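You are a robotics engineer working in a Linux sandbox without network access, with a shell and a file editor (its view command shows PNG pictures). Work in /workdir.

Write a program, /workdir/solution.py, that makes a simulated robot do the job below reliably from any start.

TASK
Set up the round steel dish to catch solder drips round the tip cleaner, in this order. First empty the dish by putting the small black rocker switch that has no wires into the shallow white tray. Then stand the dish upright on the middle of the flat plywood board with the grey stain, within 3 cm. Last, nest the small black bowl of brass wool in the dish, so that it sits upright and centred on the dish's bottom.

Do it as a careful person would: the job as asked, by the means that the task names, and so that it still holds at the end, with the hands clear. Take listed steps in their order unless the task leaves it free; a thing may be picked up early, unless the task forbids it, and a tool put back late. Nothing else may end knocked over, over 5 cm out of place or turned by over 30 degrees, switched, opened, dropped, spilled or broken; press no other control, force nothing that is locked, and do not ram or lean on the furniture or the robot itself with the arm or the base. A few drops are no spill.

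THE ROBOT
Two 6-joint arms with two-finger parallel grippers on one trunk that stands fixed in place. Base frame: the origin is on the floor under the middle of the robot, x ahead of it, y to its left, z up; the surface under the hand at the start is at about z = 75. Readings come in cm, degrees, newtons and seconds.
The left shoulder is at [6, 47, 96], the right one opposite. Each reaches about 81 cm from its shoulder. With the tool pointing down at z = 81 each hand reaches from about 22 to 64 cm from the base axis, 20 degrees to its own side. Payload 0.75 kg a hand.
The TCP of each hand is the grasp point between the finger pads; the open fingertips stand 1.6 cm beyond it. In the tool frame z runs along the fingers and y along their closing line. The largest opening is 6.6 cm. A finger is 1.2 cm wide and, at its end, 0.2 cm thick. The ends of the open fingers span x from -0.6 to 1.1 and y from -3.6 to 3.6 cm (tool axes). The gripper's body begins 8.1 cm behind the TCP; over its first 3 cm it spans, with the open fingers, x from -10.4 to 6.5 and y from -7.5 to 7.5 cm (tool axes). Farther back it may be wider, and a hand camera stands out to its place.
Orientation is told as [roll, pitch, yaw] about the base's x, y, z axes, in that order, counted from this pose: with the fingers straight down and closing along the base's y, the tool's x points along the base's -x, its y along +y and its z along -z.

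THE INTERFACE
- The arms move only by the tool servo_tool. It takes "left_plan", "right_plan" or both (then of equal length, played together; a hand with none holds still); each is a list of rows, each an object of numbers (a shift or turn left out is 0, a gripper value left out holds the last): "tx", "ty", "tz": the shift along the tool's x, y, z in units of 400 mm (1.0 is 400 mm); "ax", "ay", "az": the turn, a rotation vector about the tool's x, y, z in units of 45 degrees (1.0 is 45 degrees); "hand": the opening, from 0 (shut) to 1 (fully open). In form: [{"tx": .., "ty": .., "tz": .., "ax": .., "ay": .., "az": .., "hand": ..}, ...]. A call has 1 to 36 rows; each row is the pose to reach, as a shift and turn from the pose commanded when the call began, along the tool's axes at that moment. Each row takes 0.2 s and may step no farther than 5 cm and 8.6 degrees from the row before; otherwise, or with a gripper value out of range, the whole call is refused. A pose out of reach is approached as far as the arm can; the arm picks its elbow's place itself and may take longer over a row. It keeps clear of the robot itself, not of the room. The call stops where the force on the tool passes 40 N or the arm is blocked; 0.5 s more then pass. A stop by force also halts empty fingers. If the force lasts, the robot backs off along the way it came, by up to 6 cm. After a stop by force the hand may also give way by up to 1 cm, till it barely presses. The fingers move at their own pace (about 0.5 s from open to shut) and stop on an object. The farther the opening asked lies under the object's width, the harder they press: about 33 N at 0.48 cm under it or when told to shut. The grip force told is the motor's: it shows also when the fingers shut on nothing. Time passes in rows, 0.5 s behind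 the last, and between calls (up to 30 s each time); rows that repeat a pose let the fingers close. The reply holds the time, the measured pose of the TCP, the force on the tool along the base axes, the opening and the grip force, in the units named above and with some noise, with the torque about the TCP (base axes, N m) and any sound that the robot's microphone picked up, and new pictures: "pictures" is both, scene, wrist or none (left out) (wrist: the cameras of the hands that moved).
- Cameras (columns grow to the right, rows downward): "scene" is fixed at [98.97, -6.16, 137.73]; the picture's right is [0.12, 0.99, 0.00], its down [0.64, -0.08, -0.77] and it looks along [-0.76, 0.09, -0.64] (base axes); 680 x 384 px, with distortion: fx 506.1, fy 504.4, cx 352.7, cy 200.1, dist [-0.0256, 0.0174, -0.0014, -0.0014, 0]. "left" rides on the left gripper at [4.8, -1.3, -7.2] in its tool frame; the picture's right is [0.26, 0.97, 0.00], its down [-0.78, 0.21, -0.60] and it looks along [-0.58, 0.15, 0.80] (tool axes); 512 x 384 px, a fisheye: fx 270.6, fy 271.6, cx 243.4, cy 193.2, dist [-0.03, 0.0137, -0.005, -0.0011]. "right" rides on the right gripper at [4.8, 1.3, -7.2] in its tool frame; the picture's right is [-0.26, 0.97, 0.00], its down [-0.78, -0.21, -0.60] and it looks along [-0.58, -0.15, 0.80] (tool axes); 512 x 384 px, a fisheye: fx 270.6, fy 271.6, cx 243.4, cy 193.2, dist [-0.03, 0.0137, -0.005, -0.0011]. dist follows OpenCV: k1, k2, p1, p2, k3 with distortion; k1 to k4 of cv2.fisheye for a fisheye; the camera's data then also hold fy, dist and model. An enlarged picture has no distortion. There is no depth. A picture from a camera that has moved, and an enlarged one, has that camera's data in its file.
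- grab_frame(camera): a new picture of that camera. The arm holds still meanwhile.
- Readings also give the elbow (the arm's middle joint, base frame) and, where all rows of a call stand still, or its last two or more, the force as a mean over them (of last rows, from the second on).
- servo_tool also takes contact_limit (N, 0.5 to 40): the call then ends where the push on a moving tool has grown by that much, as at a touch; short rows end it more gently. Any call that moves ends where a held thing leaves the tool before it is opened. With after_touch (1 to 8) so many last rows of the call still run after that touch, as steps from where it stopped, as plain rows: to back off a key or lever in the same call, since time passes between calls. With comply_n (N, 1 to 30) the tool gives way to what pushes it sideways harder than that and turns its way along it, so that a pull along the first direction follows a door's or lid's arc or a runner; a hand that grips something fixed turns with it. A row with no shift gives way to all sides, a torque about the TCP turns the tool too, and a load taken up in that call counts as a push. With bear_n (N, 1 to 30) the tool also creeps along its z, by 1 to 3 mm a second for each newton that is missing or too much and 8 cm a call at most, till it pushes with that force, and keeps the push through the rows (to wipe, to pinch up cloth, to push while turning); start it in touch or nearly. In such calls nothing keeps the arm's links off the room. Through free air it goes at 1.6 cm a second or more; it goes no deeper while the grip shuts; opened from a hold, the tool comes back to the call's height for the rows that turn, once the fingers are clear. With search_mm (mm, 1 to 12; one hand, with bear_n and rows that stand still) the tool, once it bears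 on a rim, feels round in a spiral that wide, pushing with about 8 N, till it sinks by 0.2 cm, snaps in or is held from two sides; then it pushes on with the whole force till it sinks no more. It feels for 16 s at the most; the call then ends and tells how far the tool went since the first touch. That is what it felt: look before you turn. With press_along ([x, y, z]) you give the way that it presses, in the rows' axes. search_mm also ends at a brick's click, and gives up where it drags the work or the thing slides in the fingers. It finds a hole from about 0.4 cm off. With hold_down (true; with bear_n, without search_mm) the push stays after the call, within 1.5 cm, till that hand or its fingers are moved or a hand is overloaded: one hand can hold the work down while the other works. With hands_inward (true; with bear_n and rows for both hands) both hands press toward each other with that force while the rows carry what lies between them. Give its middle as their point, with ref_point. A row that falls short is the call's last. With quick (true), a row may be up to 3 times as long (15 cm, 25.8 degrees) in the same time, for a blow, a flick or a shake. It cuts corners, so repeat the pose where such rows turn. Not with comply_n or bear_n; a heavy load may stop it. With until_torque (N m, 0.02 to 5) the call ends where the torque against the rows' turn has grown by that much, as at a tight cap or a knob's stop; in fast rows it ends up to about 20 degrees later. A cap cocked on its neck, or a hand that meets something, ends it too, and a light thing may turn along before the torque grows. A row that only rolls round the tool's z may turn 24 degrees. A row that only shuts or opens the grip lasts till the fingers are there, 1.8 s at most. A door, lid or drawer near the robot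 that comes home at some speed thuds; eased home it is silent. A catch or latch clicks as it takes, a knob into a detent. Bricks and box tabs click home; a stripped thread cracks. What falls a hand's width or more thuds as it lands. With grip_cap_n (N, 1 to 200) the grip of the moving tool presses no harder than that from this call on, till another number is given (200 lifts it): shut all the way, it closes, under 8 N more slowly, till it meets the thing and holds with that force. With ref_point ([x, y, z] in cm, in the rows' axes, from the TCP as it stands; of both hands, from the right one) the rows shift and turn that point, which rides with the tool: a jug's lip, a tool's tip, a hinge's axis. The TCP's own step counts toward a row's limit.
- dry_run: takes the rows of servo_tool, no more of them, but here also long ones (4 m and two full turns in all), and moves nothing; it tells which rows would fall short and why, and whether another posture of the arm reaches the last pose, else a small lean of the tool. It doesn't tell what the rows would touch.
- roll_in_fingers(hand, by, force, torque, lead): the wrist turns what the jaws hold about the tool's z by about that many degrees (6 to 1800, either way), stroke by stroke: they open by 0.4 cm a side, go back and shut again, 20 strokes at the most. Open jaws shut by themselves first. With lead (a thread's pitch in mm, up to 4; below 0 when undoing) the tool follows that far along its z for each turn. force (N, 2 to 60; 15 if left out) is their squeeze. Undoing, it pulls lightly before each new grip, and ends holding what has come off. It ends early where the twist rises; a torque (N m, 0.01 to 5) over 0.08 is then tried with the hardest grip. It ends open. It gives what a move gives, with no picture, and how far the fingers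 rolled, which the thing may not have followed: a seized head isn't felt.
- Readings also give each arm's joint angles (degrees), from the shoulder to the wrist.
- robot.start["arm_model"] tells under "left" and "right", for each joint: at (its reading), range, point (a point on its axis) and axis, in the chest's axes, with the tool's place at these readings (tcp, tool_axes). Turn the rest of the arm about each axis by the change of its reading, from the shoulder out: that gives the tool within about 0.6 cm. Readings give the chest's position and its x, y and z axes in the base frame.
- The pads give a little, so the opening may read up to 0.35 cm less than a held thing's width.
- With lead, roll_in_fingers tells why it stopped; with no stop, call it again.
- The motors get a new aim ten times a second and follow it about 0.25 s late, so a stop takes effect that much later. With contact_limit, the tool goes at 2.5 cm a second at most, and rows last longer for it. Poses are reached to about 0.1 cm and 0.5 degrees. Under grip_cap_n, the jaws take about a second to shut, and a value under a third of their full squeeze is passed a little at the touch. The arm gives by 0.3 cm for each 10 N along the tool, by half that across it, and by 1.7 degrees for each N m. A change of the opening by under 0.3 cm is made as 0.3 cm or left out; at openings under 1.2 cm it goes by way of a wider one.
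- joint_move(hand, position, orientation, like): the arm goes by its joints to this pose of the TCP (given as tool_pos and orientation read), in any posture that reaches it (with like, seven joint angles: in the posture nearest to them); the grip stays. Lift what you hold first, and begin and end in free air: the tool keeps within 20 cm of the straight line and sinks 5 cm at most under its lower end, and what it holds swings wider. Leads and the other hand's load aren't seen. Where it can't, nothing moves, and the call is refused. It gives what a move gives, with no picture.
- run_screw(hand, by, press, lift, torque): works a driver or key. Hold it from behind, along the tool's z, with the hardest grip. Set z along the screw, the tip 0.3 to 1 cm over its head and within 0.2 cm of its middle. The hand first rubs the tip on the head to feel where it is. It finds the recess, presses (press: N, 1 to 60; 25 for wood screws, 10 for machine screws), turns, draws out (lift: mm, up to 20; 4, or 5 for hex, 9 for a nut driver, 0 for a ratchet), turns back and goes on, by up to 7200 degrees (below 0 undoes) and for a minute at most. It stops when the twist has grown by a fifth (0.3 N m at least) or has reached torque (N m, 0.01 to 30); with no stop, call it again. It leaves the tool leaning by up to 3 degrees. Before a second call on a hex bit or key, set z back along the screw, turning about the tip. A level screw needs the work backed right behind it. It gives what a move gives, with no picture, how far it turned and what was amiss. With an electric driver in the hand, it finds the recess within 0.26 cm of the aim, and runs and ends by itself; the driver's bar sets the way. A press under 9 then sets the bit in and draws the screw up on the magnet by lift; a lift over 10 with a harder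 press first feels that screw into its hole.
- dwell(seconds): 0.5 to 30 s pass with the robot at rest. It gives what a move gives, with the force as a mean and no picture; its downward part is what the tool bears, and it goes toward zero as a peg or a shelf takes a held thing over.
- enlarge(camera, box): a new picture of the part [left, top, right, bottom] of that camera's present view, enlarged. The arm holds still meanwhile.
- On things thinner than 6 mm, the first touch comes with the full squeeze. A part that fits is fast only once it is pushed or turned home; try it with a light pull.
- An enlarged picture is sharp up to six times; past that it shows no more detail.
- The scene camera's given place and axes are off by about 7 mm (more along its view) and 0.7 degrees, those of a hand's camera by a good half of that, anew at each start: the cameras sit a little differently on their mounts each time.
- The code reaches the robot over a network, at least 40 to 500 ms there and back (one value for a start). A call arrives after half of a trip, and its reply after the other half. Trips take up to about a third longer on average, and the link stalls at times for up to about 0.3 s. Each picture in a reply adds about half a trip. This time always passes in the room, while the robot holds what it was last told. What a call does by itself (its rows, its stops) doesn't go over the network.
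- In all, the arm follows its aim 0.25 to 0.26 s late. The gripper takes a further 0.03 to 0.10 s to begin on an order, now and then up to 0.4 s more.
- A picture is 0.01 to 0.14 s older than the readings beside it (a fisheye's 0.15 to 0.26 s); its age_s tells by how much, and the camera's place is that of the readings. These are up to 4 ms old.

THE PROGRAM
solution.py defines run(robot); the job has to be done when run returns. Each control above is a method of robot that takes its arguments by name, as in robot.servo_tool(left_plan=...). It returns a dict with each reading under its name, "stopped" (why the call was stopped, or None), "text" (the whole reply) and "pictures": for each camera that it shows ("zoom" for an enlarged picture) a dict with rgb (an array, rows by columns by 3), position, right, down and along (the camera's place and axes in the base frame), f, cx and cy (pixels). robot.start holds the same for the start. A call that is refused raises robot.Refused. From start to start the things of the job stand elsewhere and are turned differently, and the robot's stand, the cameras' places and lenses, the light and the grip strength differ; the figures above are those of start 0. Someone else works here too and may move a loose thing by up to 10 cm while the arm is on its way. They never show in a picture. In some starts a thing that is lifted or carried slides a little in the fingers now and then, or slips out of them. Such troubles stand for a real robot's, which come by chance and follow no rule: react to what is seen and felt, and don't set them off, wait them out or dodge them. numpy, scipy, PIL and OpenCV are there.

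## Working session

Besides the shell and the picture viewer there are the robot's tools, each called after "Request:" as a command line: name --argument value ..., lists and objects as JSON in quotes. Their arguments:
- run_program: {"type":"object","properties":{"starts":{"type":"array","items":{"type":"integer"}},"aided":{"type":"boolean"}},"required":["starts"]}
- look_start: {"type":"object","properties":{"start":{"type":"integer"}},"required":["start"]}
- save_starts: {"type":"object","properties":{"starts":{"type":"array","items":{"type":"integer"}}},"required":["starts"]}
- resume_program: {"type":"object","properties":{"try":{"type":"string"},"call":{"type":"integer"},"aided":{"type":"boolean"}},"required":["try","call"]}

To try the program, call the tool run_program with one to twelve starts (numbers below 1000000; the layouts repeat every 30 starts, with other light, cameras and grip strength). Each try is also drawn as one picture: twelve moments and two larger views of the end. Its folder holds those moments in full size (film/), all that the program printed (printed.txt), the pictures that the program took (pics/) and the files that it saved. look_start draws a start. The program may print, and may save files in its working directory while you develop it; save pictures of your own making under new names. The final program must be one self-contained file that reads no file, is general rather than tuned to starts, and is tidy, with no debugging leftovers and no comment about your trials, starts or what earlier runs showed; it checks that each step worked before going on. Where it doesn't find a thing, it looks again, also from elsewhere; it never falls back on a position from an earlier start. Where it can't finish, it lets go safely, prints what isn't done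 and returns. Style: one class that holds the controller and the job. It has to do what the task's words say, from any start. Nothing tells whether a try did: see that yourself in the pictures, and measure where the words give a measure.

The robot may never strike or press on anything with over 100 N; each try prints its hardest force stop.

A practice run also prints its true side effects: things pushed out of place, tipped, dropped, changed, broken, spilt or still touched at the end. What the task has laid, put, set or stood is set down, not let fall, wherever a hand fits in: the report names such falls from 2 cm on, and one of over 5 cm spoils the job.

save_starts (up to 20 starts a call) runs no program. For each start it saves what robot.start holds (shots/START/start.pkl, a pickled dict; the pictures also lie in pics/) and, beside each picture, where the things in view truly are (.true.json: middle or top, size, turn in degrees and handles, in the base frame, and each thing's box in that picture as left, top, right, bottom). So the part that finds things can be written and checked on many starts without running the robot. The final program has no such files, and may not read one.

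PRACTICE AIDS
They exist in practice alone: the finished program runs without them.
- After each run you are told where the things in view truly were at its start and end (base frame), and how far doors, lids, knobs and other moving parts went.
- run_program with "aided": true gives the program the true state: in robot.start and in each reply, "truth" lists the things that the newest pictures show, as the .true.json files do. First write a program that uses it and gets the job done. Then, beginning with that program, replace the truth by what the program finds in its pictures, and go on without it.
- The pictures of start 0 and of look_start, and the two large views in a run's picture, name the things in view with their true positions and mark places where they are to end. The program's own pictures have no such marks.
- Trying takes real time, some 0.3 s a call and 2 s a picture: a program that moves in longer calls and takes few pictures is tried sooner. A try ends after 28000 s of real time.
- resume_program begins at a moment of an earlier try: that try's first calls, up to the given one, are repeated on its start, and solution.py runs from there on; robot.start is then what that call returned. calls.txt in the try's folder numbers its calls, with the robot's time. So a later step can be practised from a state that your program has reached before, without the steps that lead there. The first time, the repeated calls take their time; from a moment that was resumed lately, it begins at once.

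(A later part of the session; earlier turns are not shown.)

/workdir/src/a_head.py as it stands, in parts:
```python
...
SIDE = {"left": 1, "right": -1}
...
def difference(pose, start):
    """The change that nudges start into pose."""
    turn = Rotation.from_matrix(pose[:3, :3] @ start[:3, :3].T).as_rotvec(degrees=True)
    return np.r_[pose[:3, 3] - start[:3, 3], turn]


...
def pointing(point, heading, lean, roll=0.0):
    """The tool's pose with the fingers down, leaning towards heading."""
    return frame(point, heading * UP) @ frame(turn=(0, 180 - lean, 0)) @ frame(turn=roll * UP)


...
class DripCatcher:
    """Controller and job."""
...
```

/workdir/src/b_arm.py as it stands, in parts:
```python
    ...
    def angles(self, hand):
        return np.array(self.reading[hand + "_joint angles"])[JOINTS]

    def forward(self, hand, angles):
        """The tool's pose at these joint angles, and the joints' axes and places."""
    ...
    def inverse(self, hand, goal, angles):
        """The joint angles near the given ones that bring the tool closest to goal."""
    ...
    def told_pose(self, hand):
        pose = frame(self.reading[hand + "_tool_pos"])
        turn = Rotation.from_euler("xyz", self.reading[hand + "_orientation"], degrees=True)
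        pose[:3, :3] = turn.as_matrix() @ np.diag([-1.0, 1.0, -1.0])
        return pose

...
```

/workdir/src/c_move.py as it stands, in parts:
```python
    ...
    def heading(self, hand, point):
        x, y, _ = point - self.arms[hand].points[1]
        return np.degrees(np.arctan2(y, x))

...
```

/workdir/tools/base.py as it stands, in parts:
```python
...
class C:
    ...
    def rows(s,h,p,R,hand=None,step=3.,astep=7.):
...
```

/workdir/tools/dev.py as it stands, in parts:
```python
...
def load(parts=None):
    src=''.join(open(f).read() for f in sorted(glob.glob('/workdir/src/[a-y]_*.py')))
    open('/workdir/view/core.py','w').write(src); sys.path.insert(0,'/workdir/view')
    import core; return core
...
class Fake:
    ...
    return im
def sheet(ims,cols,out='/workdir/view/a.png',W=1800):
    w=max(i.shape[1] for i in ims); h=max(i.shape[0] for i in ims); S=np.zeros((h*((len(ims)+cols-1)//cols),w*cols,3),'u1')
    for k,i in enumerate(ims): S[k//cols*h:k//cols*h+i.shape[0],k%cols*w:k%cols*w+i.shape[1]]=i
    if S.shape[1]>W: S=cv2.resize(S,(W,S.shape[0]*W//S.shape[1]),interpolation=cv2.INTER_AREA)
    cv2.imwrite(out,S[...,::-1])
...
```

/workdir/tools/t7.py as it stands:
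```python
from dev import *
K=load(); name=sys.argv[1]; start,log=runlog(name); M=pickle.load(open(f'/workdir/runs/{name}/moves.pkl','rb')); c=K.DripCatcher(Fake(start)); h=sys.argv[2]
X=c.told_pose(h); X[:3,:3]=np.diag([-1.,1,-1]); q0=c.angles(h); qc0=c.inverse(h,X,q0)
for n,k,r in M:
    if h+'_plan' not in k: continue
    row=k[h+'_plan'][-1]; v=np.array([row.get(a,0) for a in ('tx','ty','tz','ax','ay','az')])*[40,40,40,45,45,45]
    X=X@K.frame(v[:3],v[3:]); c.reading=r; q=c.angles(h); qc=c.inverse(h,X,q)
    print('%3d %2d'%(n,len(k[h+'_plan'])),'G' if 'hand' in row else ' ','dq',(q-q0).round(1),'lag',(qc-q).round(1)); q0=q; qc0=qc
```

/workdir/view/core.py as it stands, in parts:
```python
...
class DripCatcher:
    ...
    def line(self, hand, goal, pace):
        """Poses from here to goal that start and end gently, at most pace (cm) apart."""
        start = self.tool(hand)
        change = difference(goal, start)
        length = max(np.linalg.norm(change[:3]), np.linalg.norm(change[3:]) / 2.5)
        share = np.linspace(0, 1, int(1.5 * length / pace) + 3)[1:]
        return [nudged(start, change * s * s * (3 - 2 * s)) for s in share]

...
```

```bash
cd /workdir; cat tools/base.py | head -80; cat tools/e2.py; head -c 6000 runs/003_start0/printed.txt
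```

```text
import numpy as np, cv2, pickle
from scipy.spatial.transform import Rotation as Rot
R0=np.diag([-1.,1.,-1.])
SH={'left':np.array([6.,47.,96.]),'right':np.array([6.,-47.,96.])}
def ori2R(o): return Rot.from_euler('xyz',o,degrees=True).as_matrix()@R0
def toolR(heading,lean,roll=0):
    # heading: azimuth toward which the fingers lean; roll about tool z
    return Rot.from_euler('z',heading,degrees=True).as_matrix()@Rot.from_euler('y',-lean,degrees=True).as_matrix()@R0@Rot.from_euler('z',roll,degrees=True).as_matrix()
def head(h,p):
    d=np.array(p[:2])-SH[h][:2]; return np.degrees(np.arctan2(d[1],d[0]))
class C:
    def __init__(s,robot):
        s.r=robot; s.last=robot.start; s.log=[]
    def pose(s,h): return np.array(s.last[h+'_tool_pos']),ori2R(s.last[h+'_orientation'])
    def rows(s,h,p,R,hand=None,step=3.,astep=7.):
        p0,Rc=s.pose(h)
        d=Rc.T@(np.array(p)-p0); w=Rot.from_matrix(Rc.T@R).as_rotvec(degrees=True)
        n=int(max(1,np.ceil(np.linalg.norm(d)/step),np.ceil(np.linalg.norm(w)/astep)))
        n=min(n,36)
        rows=[]
        for i in range(1,n+1):
            t=i/n
            r=dict(zip(['tx','ty','tz','ax','ay','az'],map(float,np.r_[d*t/40,w*t/45])))
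            if hand is not None: r['hand']=hand
            rows.append(r)
        return rows
    def move(s,h,p,R,hand=None,step=3.,astep=7.,**k):
        s.last=s.r.servo_tool(**{h+'_plan':s.rows(h,p,R,hand,step,astep)},**k)
        p1,R1=s.pose(h)
        print(h,'->',np.round(p,2),'err',np.round(p1-p,2),np.round(Rot.from_matrix(R1@R.T).as_rotvec(degrees=True),1),'F',s.last[h+'_ft_force'],'T',s.last[h+'_wrist_torque'],'w',s.last[h+'_grip_width'],s.last[h+'_grasp_force'],s.last[h+'_joint angles'],s.last['stopped'],'t',s.last['time'])
        return s.last
    def grip(s,h,w,n=1,**k):
        s.last=s.r.servo_tool(**{h+'_plan':[{'hand':w/6.6}]*n},**k)
        print(h,'grip',w,'F',s.last[h+'_ft_force'],'T',s.last[h+'_wrist_torque'],'w',s.last[h+'_grip_width'],s.last[h+'_grasp_force'],s.last[h+'_tool_pos'],s.last['stopped'],'t',s.last['time'])
        return s.last
    def snap(s,cam,tag=''):
        r=s.r.grab_frame(camera=cam); s.log.append((tag,cam,r,s.last)); return r['pictures'][cam]
    def zoom(s,cam,box,tag=''):
        r=s.r.enlarge(camera=cam,box=[int(b) for b in box]); s.log.append((tag,'zoom',r,s.last)); return r['pictures']['zoom']
    def save(s): pickle.dump((s.r.start,s.log),open('log.pkl','wb'))
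def proj(pic,P):
    P=np.asarray(P,float); d=P-pic['position']
    x,y,z=d@pic['right'],d@pic['down'],d@pic['along']
    k=pic.get('dist'); m=pic.get('model')
    if m=='fisheye':
        r=np.hypot(x,y)+1e-9; th=np.arctan2(r,z); t2=th*th
        sc=th*(1+t2*(k[0]+t2*(k[1]+t2*(k[2]+t2*k[3]))))/r
        a,b=x*sc,y*sc
    else:
        a,b=x/z,y/z
        if k is not None:
            r2=a*a+b*b; g=1+r2*(k[0]+r2*(k[1]+r2*k[4]))
            a,b=a*g+2*k[2]*a*b+k[3]*(r2+2*a*a), b*g+k[2]*(r2+2*b*b)+2*k[3]*a*b
    return np.stack([pic['f']*a+pic['cx'],pic.get('fy',pic['f'])*b+pic['cy']],-1)
def truth(r):
    return {t['name']:t for t in r['truth'] if 'centre' in t}
def run(robot):
    c=C(robot)
    h='left'
    def dw(t=0.5):
        c.last=robot.dwell(seconds=t); print('   dwell',c.last[h+'_tool_pos'],c.last[h+'_orientation'],c.last[h+'_ft_force'],c.last[h+'_joint angles'])
    c.zoom('left',[100,80,420,240],'tips')
    c.zoom('right',[90,70,410,230],'tips')
    P=np.array([44.,12.,95.]); hd=head(h,P)
    c.move(h,P,toolR(hd,20)); print(c.last['text']); dw(); dw(1)
    c.move(h,P+[0,0,-8],toolR(hd,20)); dw(); dw(1)
    c.move(h,P+[0,0,0],toolR(hd,20)); dw(); dw(1)
    c.move(h,P+[-6,6,0],toolR(hd,40)); dw(); dw(1)
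    c.move(h,P+[0,0,-5],toolR(hd,20),step=1.5,astep=4); dw()
    for d in [0.1,0.2,0.3,-0.1,-0.2,-0.3]:
        p,R=c.pose(h); c.move(h,p+R[:,1]*d,R)
    for d in [0.1,0.2,0.3,-0.1,-0.2,-0.3]:
        p,R=c.pose(h); c.move(h,p+np.array([0,0,d]),R)
    # finger profile
    sc=robot.start['pictures']['scene']
    for roll,lean in [(0,20),(90,20)]:
        R=toolR(0,lean,roll) if roll==0 else toolR(0,0,-90)
        Q=np.array([43.,10.,88.])
        c.move(h,Q,R); c.move(h,Q,R)
        u=proj(sc,Q-R[:,2]*4); c.zoom('scene',[u[0]-100,u[1]-65,u[0]+100,u[1]+65],'fing')
    R=toolR(hd,20); Q=np.array([43.,10.,85.])
    c.move(h,Q,R); c.move(h,Q,R)
    c.grip(h,0,4); c.snap(h,'shut'); c.grip(h,2,3); c.grip(h,3.5,3); c.snap(h,'3.5')
    for lim in [1,2,3,5]:
        c.move(h,Q,R); c.move(h,Q,R)
        print('limit',lim); c.move(h,Q-[0,0,5],R,step=0.4,contact_limit=lim)
    for lim,st in [(3,0.3),(5,0.3),(8,0.5)]:
        c.move(h,[43,10,80],R); c.move(h,[43,10,78.5],R)
        print('touch',lim); c.move(h,[43,10,75.5],R,step=st,contact_limit=lim); print(c.last['text'][:300]); dw()
    c.move(h,Q,R)
    c.save()
left -> [44. 12. 95.] err [-0.19 -0.17  0.77] [-0.6 -0.3  0.3] F [1.2, -2.2, 6.0] T [0.28, 0.23, 0.0] w 6.61 0.1 [42.9, 19.5, 0.0, 85.6, 0.1, 54.3, 0.6] None t 2.9
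time: 2.9
left_tool_pos: [43.81, 11.83, 95.77]
left_orientation: [-0.3, -20.6, -42.2]
left_ft_force: [1.2, -2.2, 6.0]
left_wrist_torque: [0.28, 0.23, 0.0]
left_grip_width: 6.61
left_grasp_force: 0.1
left_joint angles: [42.9, 19.5, 0.0, 85.6, 0.1, 54.3, 0.6]
left_elbow: [17.5, 36.39, 122.3]
right_tool_pos: [32.77, -13.43, 103.09]
right_orientation: [-0.5, 0.4, 0.0]
right_ft_force: [0.2, 0.1, 2.1]
right_wrist_torque: [-0.06, -0.08, 0.0]
right_grip_width: 6.61
right_grasp_force: 0.0
right_joint angles: [51.4, 14.4, 0.0, 76.6, 0.0, 89.7, 51.4]
right_elbow: [14.21, -36.69, 123.59]
left joints allow a turn about the tool's z of: [170.0, -170.0]
chest position: [-0.02, 0.01, 96.01]
chest axes: [[1.0, 0.0, 0.0], [0.0, 1.0, 0.0], [0.0, 0.0, 1.0]]
   dwell [43.84, 11.81, 95.68] [-0.3, -20.9, -42.2] [1.4, -2.8, 5.1] [42.9, 19.5, 0.0, 85.8, 0.1, 53.9, 0.6]
   dwell [43.84, 11.81, 95.68] [-0.3, -20.9, -42.2] [1.5, -1.7, 5.6] [42.9, 19.5, 0.0, 85.8, 0.1, 53.9, 0.6]
left -> [44. 12. 87.] err [0.18 0.14 0.43] [ 0.1  0.1 -0.3] F [0.4, -1.3, 5.6] T [0.08, 0.3, 0.07] w 6.61 0.0 [42.3, 26.0, 0.0, 92.1, 0.2, 42.2, -0.7] None t 7.1
   dwell [44.2, 12.17, 87.31] [0.0, -19.8, -42.9] [1.1, -2.0, 4.9] [42.3, 26.1, 0.0, 92.2, 0.2, 42.0, -0.7]
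   dwell [44.2, 12.17, 87.31] [0.0, -19.8, -42.9] [1.4, -2.3, 6.3] [42.3, 26.1, 0.0, 92.2, 0.2, 42.0, -0.7]
left -> [44. 12. 95.] err [-0.01  0.39 -2.58] [ 1.8  2.  -0.3] F [1.3, -1.1, -9.0] T [-0.16, -0.2, -0.01] w 6.61 0.0 [42.3, 22.8, 0.0, 86.3, 0.2, 53.6, -0.7] None t 11.3
   dwell [43.99, 12.38, 92.47] [0.0, -17.2, -42.9] [1.5, -0.9, -8.0] [42.3, 22.8, 0.0, 86.2, 0.2, 53.8, -0.7]
   dwell [43.99, 12.38, 92.47] [0.0, -17.2, -42.9] [1.4, -0.4, -8.4] [42.3, 22.8, 0.0, 86.2, 0.2, 53.8, -0.7]
left -> [38. 18. 95.] err [-0.22 -0.36  0.57] [-0.7 -0.9  0.1] F [10.2, -9.9, -3.1] T [0.25, 0.2, -0.03] w 6.61 0.1 [42.9, -2.7, 0.0, 124.1, -1.0, 17.6, 1.1] None t 15.9
   dwell [37.74, 17.63, 95.54] [0.0, -41.1, -42.5] [11.1, -10.9, -2.6] [42.8, -2.7, 0.0, 124.1, -0.6, 17.6, 0.8]
   dwell [37.74, 17.63, 95.54] [0.0, -41.1, -42.5] [10.0, -10.8, -1.4] [42.8, -2.7, 0.0, 124.1, -0.6, 17.6, 0.8]
left -> [44. 12. 90.] err [-0.1   0.03  1.3 ] [-0.9 -1.2  0.2] F [-11.7, 9.8, -0.9] T [-0.1, -0.25, -0.02] w 6.61 0.1 [42.7, 21.8, 0.0, 91.4, -0.2, 45.4, 0.3] None t 21.0
   dwell [43.92, 12.05, 91.25] [0.0, -21.2, -42.5] [-13.6, 10.2, -0.1] [42.7, 22.0, 0.0, 91.0, -0.1, 45.9, 0.3]
left -> [43.99 12.12 91.25] err [ 0.01 -0.04  0.03] [0. 0. 0.] F [-12.7, 10.8, -1.1] T [-0.12, -0.22, 0.01] w 6.61 0.1 [42.6, 22.0, 0.0, 90.9, -0.1, 46.0, 0.2] None t 23.1
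left -> [44.14 12.23 91.28] err [ 0.05 -0.01 -0.07] [ 0.1  0.1 -0. ] F [-13.0, 9.7, -0.8] T [-0.11, -0.23, 0.0] w 6.61 0.0 [42.3, 22.2, 0.0, 90.7, 0.0, 46.0, -0.2] None t 24.1
left -> [44.39 12.44 91.21] err [-0.   -0.02 -0.05] [ 0.1 -0.1  0. ] F [-11.9, 8.8, -0.2] T [0.01, -0.1, 0.01] w 6.61 0.2 [42.0, 22.2, 0.0, 90.7, 0.2, 46.0, -0.7] None t 25.0
left -> [44.32 12.35 91.16] err [0.08 0.08 0.  ] [0. 0. 0.] F [-7.8, 6.8, -0.3] T [-0.02, -0.1, -0.03] w 6.61 0.2 [41.9, 22.2, 0.0, 90.7, 0.2, 46.0, -0.7] None t 25.9
left -> [44.26 12.28 91.16] err [0.12 0.13 0.  ] [-0.1  0.1  0.1] F [-7.8, 9.5, -0.3] T [-0.13, -0.09, 0.0] w 6.61 0.1 [42.0, 22.2, 0.0, 90.7, 0.2, 46.0, -0.6] None t 26.8
left -> [44.18 12.19 91.16] err [0.09 0.07 0.04] [0. 0. 0.] F [-12.1, 11.8, -0.9] T [-0.21, -0.14, 0.01] w 6.61 0.1 [42.2, 22.2, 0.0, 90.7, 0.1, 46.0, -0.3] None t 27.7
left -> [44.27 12.26 91.3 ] err [-0.06 -0.01 -0.12] [ 0.1  0.1 -0. ] F [-10.4, 10.9, -1.7] T [-0.25, -0.18, 0.01] w 6.61 0.1 [42.3, 22.2, 0.0, 90.7, 0.1, 46.1, -0.2] None t 28.6
left -> [44.21 12.25 91.38] err [-0.07  0.01 -0.16] [0.1 0.1 0. ] F [-9.0, 9.8, -2.2] T [-0.26, -0.14, 0.02] w 6.61 0.1 [42.3, 22.2, 0.0, 90.6, 0.1, 46.5, -0.1] None t 29.5
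left -> [44.14 12.26 91.52] err [-0.02 -0.01 -0.19] [0.1 0.1 0. ] F [-9.1, 8.2, -3.3] T [-0.2, -0.19, 0.05] w 6.61 0.0 [42.3, 22.2, 0.0, 90.3, 0.1, 47.0, -0.1] None t 30.5
left -> [44.12 12.25 91.23] err [ 0.02 -0.01  0.13] [0. 0. 0.] F [-8.7, 8.6, -3.4] T [-0.21, -0.11, 0.06] w 6.61 0.0 [42.3, 22.2, 0.0, 90.2, 0.1, 47.0, -0.1] None t 31.4
left -> [44.14 12.24 91.16] err [ 0.02 -0.03  0.21] [-0.1 -0.1 -0. ] F [-4.4, 6.6, 1.6] T [0.21, 0.3, 0.0] w 6.61 0.0 [42.3, 22.2, 0.0, 90.2, 0.1, 46.9, -0.1] None t 32.4
left -> [44.16 12.21 91.07] err [ 0.12 -0.11  0.39] [-0.3 -0.4 -0. ] F [-2.8, 3.1, 3.4] T [0.19, 0.23, 0.0] w 6.61 0.2 [42.3, 22.2, 0.0, 90.2, 0.1, 46.4, -0.1] None t 33.3
left -> [43. 10. 88.] err [-0.07  0.01 -0.26] [-0.  -0.2 -0.2] F [-9.9, 13.9, 0.4] T [-0.16, 0.02, 0.0] w 6.61 0.0 [50.9, 30.4, 0.0, 83.9, -19.2, 54.2, 60.4] None t 35.6
left -> [43. 10. 88.] err [-0.03 -0.03 -0.03] [ 0.2 -0.1  0.1] F [-10.7, 13.8, 0.4] T [-0.19, -0.24, -0.05] w 6.61 0.1 [50.9, 30.4, 0.0, 83.4, -19.1, 54.9, 60.4] None t 36.5
left -> [43. 10. 88.] err [-0.07 -0.17  0.03] [-0.2 -0.1 -0.8] F [-0.5, -0.8, 2.6] T [0.28, 0.15, -0.07] w 6.61 0.0 [45.2, 38.5, 0.0, 66.5, 0.1, 74.8, 134.4] None t 40.4
left -> [43. 10. 88.] err [ 0.05 -0.01  0.04] [-0.2 -0.   0.4] F [3.8, -4.1, 4.4] T [0.18, 0.06, -0.07] w 6.61 0.0 [44.9, 38.5, 0.0, 66.5, 0.2, 74.9, 135.2] None t 41.3
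left -> [43. 10. 85.] err [-0.21  0.19 -1.85] [1.7 1.7 0.5] F [12.3, -14.0, -5.0] T [0.26, 0.14, -0.01] w 6.61 0.1 [45.4, 31.6, 0.0, 91.1, -1.7, 39.7, 4.4] None t 46.3
left -> [43. 10. 85.] err [ 0.01 -0.1   0.12] [-0.1 -0.1  0. ] F [11.1, -11.2, -5.4] T [-0.06, 0.02, 0.06] w 6.61 0.1 [45.4, 29.2, 0.0, 91.7, -1.5, 39.1, 3.8] None t 47.2
left grip 0 F [2.4, -2.9, -7.7] T [-0.29, -0.15, 0.02] w 0.0 23.9 [42.9, 10.03, 85.17] None t 49.1
left grip 2 F [8.5, -9.6, -4.4] T [0.22, 0.11, 0.01] w 2.01 0.1 [42.85, 9.96, 85.18] None t 50.9
left grip 3.5 F [6.7, -5.3, -6.4] T [-0.07, 0.06, -0.02] w 3.5 0.0 [42.94, 10.03, 85.19] None t 52.4
left -> [43. 10. 85.] err [-0.11 -0.0
```

```bash
cd /workdir/tools; python3 t7.py 008_start2 left; cat ../runs/008_start2/calls.txt | head -30
```

```text
  1  2 G dq [0.  0.  0.  0.1 0.  0. ] lag [ 0.  -0.5  0.6 -0.1 -0.9  0.1]
  2 14   dq [ -9.5 -22.8  39.8   0.2 -19.4 -49.8] lag [ 0.2 -0.7  0.8 -0.1 -1.2  0.1]
  6 10   dq [ -0.5  15.    3.3  -0.4 -21.    0.2] lag [ 0.   0.7 -0.2  0.1 -1.   0.3]
  8 17   dq [ -1.2  39.3 -57.4   0.3  18.9 -34.9] lag [-0.2  0.2 -0.5  0.  -0.4 -0.2]
 10 18   dq [24.5 -2.8  4.  -0.7 -1.4 69.9] lag [ 0.1  0.1 -0.1  0.2 -0.8  0.3]
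 12 12   dq [-12.9   2.5  -4.3   0.5 -15.6 -34.9] lag [-0.1  0.2 -0.3  0.1 -0.9 -0.2]
 14 27   dq [ -9.7 -53.9  54.6   0.2  19.   -0.4] lag [-0.  -0.8  0.6 -0.1 -0.7  0.2]
 25 28   dq [ -3.3  67.3 -65.8   2.8  -8.3  -2.4] lag [-0.2 -0.2 -0.   0.2 -0.5 -0.1]
 26  2   dq [-0.1  0.   0.1  0.   0.3  0.2] lag [-0.2 -1.8  0.9  0.1 -0.6  0.1]
 28 11   dq [-0.2  5.3 -1.8  0.1 -4.  -0.3] lag [-0.   0.1 -0.3 -0.  -0.7 -0. ]
 29  3   dq [0.  0.  0.2 0.  0.3 0. ] lag [ 0.3 -1.6  0.4 -0.1 -0.7  0.4]
 31  2 G dq [ 0.   0.   0.4  0.  -0.1  0. ] lag [ 0.3 -1.6  0.  -0.1 -0.6  0.4]
 32  5   dq [ 0.4  1.8 -1.  -0.1 -1.5  0.2] lag [ 0.1  0.3 -1.  -0.2 -0.4  0.3]
 33  3   dq [-0.1  0.  -0.5  0.1  0.8  0.1] lag [-0.2 -1.3  0.3 -0.  -0.7 -0.3]
 34  3   dq [-0.2  0.   0.8  0.  -0.4 -0.2] lag [-0.1 -1.5  0.3 -0.1 -0.8 -0.3]
 35  2   dq [ 0.   0.   0.7  0.  -0.2  0. ] lag [ 0.2 -1.7 -0.4 -0.2 -0.2  0.3]
 36 11   dq [ 0.2  3.9 -3.2 -0.4 -2.   0.2] lag [ 0.1  0.3 -0.7  0.  -0.6  0.2]
 37  3   dq [ 0.   0.1  0.7  0.4 -0.1 -0.1] lag [-0.2 -1.5 -0.4  0.1 -0.2 -0.2]
 38  3   dq [-0.2 -0.2  0.4  0.1 -0.2 -0.1] lag [-0.1 -1.7 -0.6 -0.1  0.   0.3]
 39  3   dq [ 0.   0.  -1.1 -0.1  0.8  0.1] lag [ 0.2 -1.9 -0.5 -0.2 -0.3  0.3]
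 41  2 G dq [ 0.1  0.  -0.4 -0.3  0.3  0.3] lag [ 0.1 -1.9 -0.1  0.1 -0.6 -0. ]
 44 12   dq [ 0.1 -3.4 -2.6  0.1  5.4  0.3] lag [ 0.1 -2.1 -1.1 -0.  -0.  -0. ]
 47 23   dq [  0.9 -40.5  72.1   2.3 -32.9 -10.4] lag [ 0.2 -1.1  0.5 -0.1 -1.1  0.1]
 48  3   dq [ 0.   0.6  0.7 -0.8  0.1  0.6] lag [ 0.3  0.9  0.1  0.2 -0.6 -0.1]
 49  2   dq [ 0.2  0.4  0.   0.3  0.1 -0.4] lag [ 0.2  0.9 -0.9  0.4 -0.2 -0.1]
 52 14   dq [-0.2  6.4  0.8  0.5 -7.7 -0.5] lag [ 0.1  0.7  0.1  0.3 -0.7 -0.1]
 53  2   dq [ 0.2 -0.4  0.1  0.   0.6  0.1] lag [ 0.1 -1.   0.1  0.1 -0.5  0.2]
 54  2   dq [ 0.   0.   0.  -0.2  0.5  0.6] lag [-0.1  0.6 -0.   0.1 -0.8 -0.2]
 55  2   dq [ 0.   0.   0.1  0.3 -0.9 -0.4] lag [-0.3  0.6 -0.1  0.2 -0.9 -0.4]
 56  6   dq [-0.4  0.5  0.   0.  -1.  -0.7] lag [ 0.   0.9 -0.8 -0.  -0.7  0.3]
 59  2 G dq [ 0.   0.   0.  -0.1  0.   0. ] lag [ 0.   0.9 -0.8  0.1 -0.7  0.3]
 60 20   dq [ -0.2 -13.8  -0.3  -0.8  14.5   1.4] lag [ 0.1 -0.9 -0.7  0.1 -0.3  0. ]
 61  2 G dq [ 0.1  0.  -0.1 -0.1  0.2  0.2] lag [ 0.  -0.9 -0.6  0.2 -0.5 -0.2]
 63 16   dq [  1.5 -28.2   0.2  -1.2  36.4   8.8] lag [ 0.3 -0.8 -0.3 -0.  -0.5  0.3]
 65 27   dq [-12.   65.3 -64.3  10.6  -5.   17.8] lag [ 0.   0.3 -0.7  0.3 -0.5  0.5]
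 66  2   dq [0.  0.1 0.9 0.1 0.1 0.5] lag [ 0.2  0.3 -0.4  0.1 -0.2  0.2]
 68 11   dq [ 0.8  3.3  1.6  0.4 -5.7 -0.6] lag [ 0.2  0.1  0.5  0.1 -1.  -0.3]
 69  2   dq [ 0.   0.   1.3 -0.2 -0.2 -0.3] lag [-0.1 -1.5  0.1 -0.  -0.5 -0.1]
 70  3   dq [ 0.   0.1 -0.8 -0.1  0.1  0.2] lag [-0.1 -1.9 -0.6 -0.  -0.3  0.2]
 72  2 G dq [ 0.   0.  -0.1  0.   0.1  0.1] lag [-0.1 -1.9 -0.5 -0.  -0.4  0.1]
 73  6   dq [ 0.3  1.2  0.2  0.  -2.2 -0.1] lag [ 0.1  0.6 -0.6  0.5 -0.1 -0.2]
 74  3   dq [ 0.1  0.7 -0.7  0.3  1.   0.1] lag [-0.2  0.1 -0.6  0.2 -0.1  0.1]
 75  3   dq [-0.2  0.  -0.2  0.   0.4 -0.2] lag [-0.1 -1.7  0.4 -0.  -0.6 -0.1]
 76  2   dq [ 0.1 -0.1  1.  -0.2 -1.1  0.2] lag [ 0.1 -2.1  0.1 -0.1 -0.5  0.1]
 77 11   dq [ 0.5  2.7 -1.3  0.2 -2.4  0. ] lag [ 0.2  0.4 -0.3  0.3 -1.  -0.3]
 78  4   dq [-0.1  0.   0.8  0.2 -0.1 -0.2] lag [ 0.1 -1.2 -0.2 -0.  -0.5 -0.1]
 80  2 G dq [ 0.   0.   0.   0.3  0.  -0.3] lag [ 0.1 -1.2 -0.2 -0.3 -0.5  0.2]
 83  8   dq [ 0.2 -1.6 -1.5 -0.8  3.4  1.1] lag [ 0.  -2.4 -0.6  0.1 -0.3 -0.1]
 84  4   dq [ 0.  -0.9  0.   0.5  0.6  0. ] lag [-0.2 -2.5  0.1  0.3 -0.6 -0.6]
 87 25   dq [23.3 -0.6  1.4  0.   0.3 -9.1] lag [ 0.1 -0.  -0.5  0.3 -0.4 -0.5]
 88  2   dq [-0.1  0.  -0.2  0.5  0.4  0. ] lag [-0.  -1.7  0.5  0.3 -0.6  0.2]
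 89  2   dq [ 0.  -0.1  1.4  0.  -0.9  0. ] lag [ 0.2 -2.1  0.1 -0.1 -0.4  0.2]
 90  2   dq [ 0.  -0.1 -0.8 -0.5  0.6  0.1] lag [ 0.2 -2.3 -0.8  0.3 -0.3 -0.3]
 93  4   dq [ 0.1  0.3  0.3  0.2 -1.5 -0.3] lag [ 0.2  0.6 -0.1  0.6 -0.5 -0.3]
 94  3   dq [-0.1  0.3  0.   0.7  0.4  0. ] lag [-0.   0.4  0.3  0.2 -0.4 -0.4]
 95  2   dq [ 0.  -0.1  0.5 -0.3  0.2  0.1] lag [ 0.2 -1.2  0.3 -0.2 -0.5 -0.6]
 96  2   dq [ 0.2  0.  -0.5 -0.3 -0.2 -0.2] lag [ 0.  -1.3 -0.8  0.1 -0.5 -0.5]
 97  7   dq [-0.1  0.1  0.2  0.2 -1.1 -0.2] lag [-0.1  0.7 -0.2  0.1 -0.4 -0.1]
100  2 G dq [0.  0.5 0.  0.  0.  0.3] lag [-0.1  0.2 -0.2  0.1 -0.4 -0.4]
101 21   dq [-1.7 -6.1 -4.8 -0.9 11.6  0.7] lag [-0.2 -2.  -0.4  0.3 -0.1 -0.1]
102  2 G dq [0.  0.  0.  0.  0.2 0. ] lag [-0.2 -2.  -0.4  0.3 -0.3 -0.1]
104 27   dq [-11.2 -65.7  65.5 -11.    0.2  -9.8] lag [-0.2 -0.8  0.5  0.1 -0.5 -0.1]
1 1.0 s servo_tool
2 4.4 s servo_tool
3 5.4 s servo_tool
4 9.6 s servo_tool
5 9.7 s enlarge
6 13.2 s servo_tool
7 13.4 s grab_frame
8 17.7 s servo_tool
9 17.8 s grab_frame
10 22.3 s servo_tool
11 22.4 s grab_frame
12 25.8 s servo_tool
13 25.9 s grab_frame
14 32.3 s servo_tool
15 36.9 s servo_tool
16 37.0 s grab_frame
17 41.4 s servo_tool
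18 41.5 s grab_frame
19 47.5 s servo_tool
20 47.6 s grab_frame
21 51.4 s servo_tool
22 51.4 s grab_frame
23 58.8 s servo_tool
24 60.5 s enlarge
25 66.9 s servo_tool
26 67.9 s servo_tool
27 68.0 s grab_frame
28 70.9 s servo_tool
29 72.1 s servo_tool
30 72.3 s grab_frame
```

```bash
cd /workdir; cat > tools/e5_tail.py <<'EOF'

import pickle
np.set_printoptions(linewidth=220, suppress=True, precision=2)
def run(robot):
    c=DripCatcher(robot); rng=np.random.default_rng(1); LOG=[]
    for h,targets in (('left',[((54,4,90),28),((36,18,88),0),((38,-2,88),12)]),('right',[((54,-12,90),16),((36,-5,88),0)])):
        X=c.told_pose(h); X[:3,:3]=np.diag([-1.,1,-1]); aim=c.inverse(h,X,c.angles(h))
        def go(new,n,hold=0,tag=''):
            nonlocal aim
            o=np.linalg.inv(c.forward(h,aim)[0]); rows=[]
            for s in list(np.linspace(0,1,n+1)[1:])+[1]*hold:
                s=s*s*(3-2*s)
                v=difference(o@c.forward(h,aim+(new-aim)*s)[0],np.eye(4))/[40,40,40,45,45,45]
                rows.append(dict(zip(("tx","ty","tz","ax","ay","az"),v.tolist())))
            q0=c.angles(h); c.reading=robot.servo_tool(**{h+'_plan':rows}); q1=c.angles(h); r1=c.reading
            c.reading=robot.dwell(seconds=1.0); q2=c.angles(h)
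            print(tag,'da',new-aim,'dq',q1-q0,'creep',q2-q1,'lag',new-q2)
            LOG.append((h,tag,aim,new,q0,{k:v for k,v in r1.items() if k!='pictures'},{k:v for k,v in c.reading.items() if k!='pictures'})); aim=new
        for p,lean in targets:
            p=np.array(p,float); q=c.inverse(h,pointing(p,c.heading(h,p),lean),aim); print('target',h,p,q)
            go(q,30,tag='T')
            for k in range(2):
                for d in [.3]*5+[-.3]*10+[.3]*5: go(aim+d*np.array([.5,1,1,1,1,1])*(1 if k==0 else np.array([1,1,-1,1,-1,-1])),2,tag='S')
            for k in range(8): go(q+rng.normal(size=6)*3,8,tag='R')
        p=np.array([26.,SIDE[h]*30,102]); go(c.inverse(h,pointing(p,c.heading(h,p),0),aim),30,tag='P')
    pickle.dump((robot.start,LOG),open('ident.pkl','wb'))
EOF
cat src/a_head.py src/b_arm.py src/c_move.py tools/e5_tail.py > solution.py
```

```text
(no output)
```

Request:
run_program --starts '[3]' --aided true

```text
start 3: the program ran to its end; ended at 724 s after 494 calls; force stops 0; side effects: none; picture: runs/009_start3/film.png
truly, at the start (base frame, cm): spare rocker switch middle [53.0, 0.0, 76.5], turned -90.0 degrees; sleeve tray top [34.9, 10.5, 75.4], turned -98.0 degrees; steel dish middle [53.0, 0.0, 77.0], turned -90.0 degrees; plywood offcut middle [35.2, -15.1, 75.9], turned -94.0 degrees; brass wool tip cleaner middle [54.3, -13.6, 76.4], turned -38.0 degrees; sleeve tray middle [34.9, 10.5, 75.8], turned -98.0 degrees; spare switch rocker middle [53.0, 0.0, 77.6], turned to -8.0 degrees (shut -8.0, open 8.0); wooden stick middle [31.0, 31.0, 75.2], turned -76.0 degrees; tape measure middle [66.0, 3.0, 78.3], turned -80.0 degrees; wax tin middle [66.0, -8.0, 76.0], turned -90.0 degrees; pliers handle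 middle [36.8, 44.0, 75.5], turned to 41.0 degrees (shut 0.0, open 44.0); soldering iron rest middle [55.0, 37.9, 77.7], turned -86.0 degrees
truly, at the end (base frame, cm): spare rocker switch middle [53.0, 0.0, 76.5], turned -90.0 degrees; sleeve tray top [34.9, 10.5, 75.4], turned -98.0 degrees; steel dish middle [53.0, 0.0, 77.0], turned -90.0 degrees; plywood offcut middle [35.2, -15.1, 75.9], turned -94.0 degrees; brass wool tip cleaner middle [54.3, -13.6, 76.4], turned -38.0 degrees; wooden stick middle [31.0, 31.0, 75.2], turned -76.0 degrees; pliers handle middle [36.8, 44.0, 75.5], turned to 41.0 degrees (shut 0.0, open 44.0); sleeve tray middle [34.9, 10.5, 75.8], turned -98.0 degrees; flat-nose pliers middle [37.4, 50.1, 75.6], turned -90.0 degrees; wired switch rocker middle [24.2, 57.1, 76.5], turned to -8.0 degrees (shut -8.0, open 8.0); wired rocker switch middle [24.8, 57.8, 75.9], turned -36.0 degrees; soldering iron rest middle [55.0, 37.9, 77.7], turned -86.0 degrees; threaded heat-shrink sleeve middle [23.0, 57.6, 73.2], turned 165.0 degrees; switch wire middle [28.5, 60.6, 75.5]; lamp return wire middle [28.4, 61.1, 75.4]; threaded heat-shrink sleeve middle [30.9, 61.0, 75.7], turned -147.0 degrees
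truly, parts that move: spare switch rocker turns from -8 (shut) to 8 (open) degrees: -8 at the start, -8 to -8 on the way, -8 at the end; pliers handle turns from 0 (shut) to 44 (open) degrees: 41 at the start, 41 to 41 on the way, 41 at the end; wired switch rocker turns from -8 (shut) to 8 (open) degrees: -8 at the start, -8 to -8 on the way, -8 at the end
[0.  0.  0.  0.  0.  0.1] lag [-0.19 -1.98  0.01  0.1  -0.29  0.25]
S da [-0.15 -0.3   0.3  -0.3   0.3   0.3 ] dq [-0.1 -0.1  0.  -0.2  0.3  0.1] creep [0. 0. 0. 0. 0. 0.] lag [-0.24 -2.18  0.31 -0.   -0.29  0.45]
S da [-0.15 -0.3   0.3  -0.3   0.3   0.3 ] dq [-0.2 -0.4  0.6 -0.2  0.1  0.6] creep [0. 0. 0. 0. 0. 0.] lag [-0.19 -2.08  0.01 -0.1  -0.09  0.15]
S da [ 0.15  0.3  -0.3   0.3  -0.3  -0.3 ] dq [ 0.   0.  -0.1  0.   0.2  0. ] creep [0. 0. 0. 0. 0. 0.] lag [-0.04 -1.78 -0.19  0.2  -0.59 -0.15]
S da [ 0.15  0.3  -0.3   0.3  -0.3  -0.3 ] dq [ 0.   0.  -0.1  0.3 -0.1 -0.2] creep [0. 0. 0. 0. 0. 0.] lag [ 0.11 -1.48 -0.39  0.2  -0.79 -0.25]
S da [ 0.15  0.3  -0.3   0.3  -0.3  -0.3 ] dq [ 0.2  0.  -0.4  0.3 -0.4 -0.2] creep [0. 0. 0. 0. 0. 0.] lag [ 0.06 -1.18 -0.29  0.2  -0.69 -0.35]
S da [ 0.15  0.3  -0.3   0.3  -0.3  -0.3 ] dq [ 0.2  0.1 -0.6  0.2  0.  -0.3] creep [ 0.   0.   0.   0.1 -0.3 -0.1] lag [ 0.01 -0.98  0.01  0.2  -0.69 -0.25]
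S da [ 0.15  0.3  -0.3   0.3  -0.3  -0.3 ] dq [ 0.1  0.   0.   0.3 -0.5 -0.3] creep [0. 0. 0. 0. 0. 0.] lag [ 0.06 -0.68 -0.29  0.2  -0.49 -0.25]
R da [ 2.89 -8.13  0.13 -4.85  3.33  0.5 ] dq [ 2.7 -6.5 -0.5 -4.3  3.3  0. ] creep [ 0.  -0.1  0.   0.   0.   0. ] lag [ 0.25 -2.21  0.34 -0.35 -0.46  0.26]
R da [-1.24  4.94  5.36 10.91 -6.52  0.61] dq [-0.7  2.2  5.6 10.  -6.7  1.1] creep [0.  0.1 0.  0.1 0.  0. ] lag [-0.29  0.42  0.1   0.46 -0.28 -0.23]
R da [-3.67  3.12 -9.28 -0.46  0.29 -2.01] dq [-3.7  3.3 -8.8 -0.2  0.5 -1.8] creep [0. 0. 0. 0. 0. 0.] lag [-0.26  0.25 -0.38  0.2  -0.5  -0.44]
R da [ 3.52 -1.87  3.08 -7.29  2.51 -2.62] dq [ 3.2  0.1  2.4 -7.1  2.3 -2.9] creep [ 0.   0.   0.   0.   0.  -0.1] lag [ 0.07 -1.72  0.29  0.01 -0.29 -0.06]
R da [-2.82  1.32 -0.28  1.86 -0.48  5.77] dq [-2.6  0.   0.2  1.8 -0.3  5.5] creep [0.  0.  0.  0.  0.  0.1] lag [-0.15 -0.4  -0.19  0.07 -0.47  0.11]
R da [ 0.34  0.21 -0.99 -1.75 -2.91 -0.7 ] dq [ 0.2  0.  -1.1 -1.8 -2.5 -0.2] creep [ 0.   0.   0.  -0.1 -0.2  0. ] lag [-0.01 -0.19 -0.08  0.22 -0.68 -0.39]
R da [-2.46 -1.83  3.07  2.79  2.59 -7.61] dq [-2.2 -0.1  2.5  2.5  2.2 -7.4] creep [0.  0.  0.2 0.  0.  0. ] lag [-0.27 -1.92  0.29  0.51 -0.29 -0.61]
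R da [ 4.69  3.02 -5.31  1.1  -0.9   2.68] dq [ 4.4  1.1 -5.2  1.3 -0.2  2.3] creep [0.  0.  0.  0.1 0.  0. ] lag [ 0.02 -0.    0.18  0.21 -0.99 -0.23]
P da [-15.36 -55.45  51.13  -2.31   9.88   3.38] dq [-15.3 -54.3  50.6  -2.    9.4   2.8] creep [ 0.  -0.1  0.   0.   0.   0. ] lag [-0.03 -1.05  0.71 -0.1  -0.52  0.35]
```

```bash
cd /workdir; ls runs/009_start3; cat > tools/t8.py <<'EOF'
from dev import *
import matplotlib; matplotlib.use('Agg'); import matplotlib.pyplot as plt
K=load(); start,L=pickle.load(open('/workdir/runs/009_start3/ident.pkl','rb')); c=K.DripCatcher(Fake(start))
fig,ax=plt.subplots(6,1,figsize=(18,12))
A=[];Q=[];Q1=[]
for h,tag,a0,a1,q0,r1,r2 in L:
    A.append(a1); Q.append(np.array(r2[h+'_joint angles'])[K.JOINTS]); Q1.append(np.array(r1[h+'_joint angles'])[K.JOINTS])
A=np.array(A);Q=np.array(Q);Q1=np.array(Q1); D=np.diff(A,axis=0,prepend=A[:1])
for j in range(6):
    ax[j].plot(A[:,j]-Q[:,j],'k-',lw=.5); ax[j].scatter(range(len(A)),A[:,j]-Q[:,j],c=np.where(D[:,j]>0,'r','b'),s=12); ax[j].grid()
plt.tight_layout(); plt.savefig('/workdir/view/a.png',dpi=90)
print(np.abs(Q-Q1).max(0), np.abs(Q-Q1).mean(0))
EOF
cd tools; python3 t8.py; grep target ../runs/009_start3/printed.txt
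```

```text
calls.txt
film
film.png
ident.pkl
pics
printed.txt
solution.py
target left [54.  4. 90.] [41.86 45.36 54.62 -0.   52.06 -0.03]
target left [36. 18. 88.] [44.03 19.09 99.68 -0.   61.28 -0.03]
target left [38. -2. 88.] [56.86 43.61 58.08 -0.   66.36 -0.04]
target right [ 54. -12.  90.] [36.1  41.6  58.51 -0.   63.93 -0.05]
target right [36. -5. 88.] [54.46 37.02 69.21 -0.   73.81 -0.05]Traceback (most recent call last):
  File "/workdir/tools/t8.py", line 2, in <module>
    import matplotlib; matplotlib.use('Agg'); import matplotlib.pyplot as plt
    ^^^^^^^^^^^^^^^^^
ModuleNotFoundError: No module named 'matplotlib'
```

```bash
cd /workdir; cat > tools/t8.py <<'EOF'
from dev import *
K=load(); start,L=pickle.load(open('/workdir/runs/009_start3/ident.pkl','rb')); c=K.DripCatcher(Fake(start))
A=[];Q=[];Q1=[]
for h,tag,a0,a1,q0,r1,r2 in L:
    A.append(a1); Q.append(np.array(r2[h+'_joint angles'])[K.JOINTS]); Q1.append(np.array(r1[h+'_joint angles'])[K.JOINTS])
A=np.array(A);Q=np.array(Q);Q1=np.array(Q1); D=np.diff(A,axis=0,prepend=A[:1]); G=A-Q
im=np.full((1200,1800,3),255,'u1')
for j in range(6):
    sc=35 if j==1 else 70; y0=100+200*j
    for v in np.arange(-2.5,2.6,.5):
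        if abs(v*sc)<98: cv2.line(im,(0,int(y0-v*sc)),(1800,int(y0-v*sc)),(120,)*3 if v==0 else (220,)*3,1); cv2.putText(im,'%.1f'%v,(0,int(y0-v*sc)),0,.4,(0,0,0))
    P=np.c_[30+7*np.arange(len(A)),y0-sc*G[:,j]].astype(np.int32); cv2.polylines(im,[P],False,(0,0,0))
    for p,d in zip(P,D[:,j]): cv2.circle(im,tuple(map(int,p)),3,(0,0,255) if d>0 else (255,0,0),-1)
cv2.imwrite('/workdir/view/a.png',im)
print(np.abs(Q-Q1).max(0), np.abs(Q-Q1).mean(0))
EOF
cd tools; python3 t8.py
```

```text
[0.1 0.2 0.5 0.4 0.4 0.4] [0.01 0.01 0.02 0.02 0.02 0.02]
```

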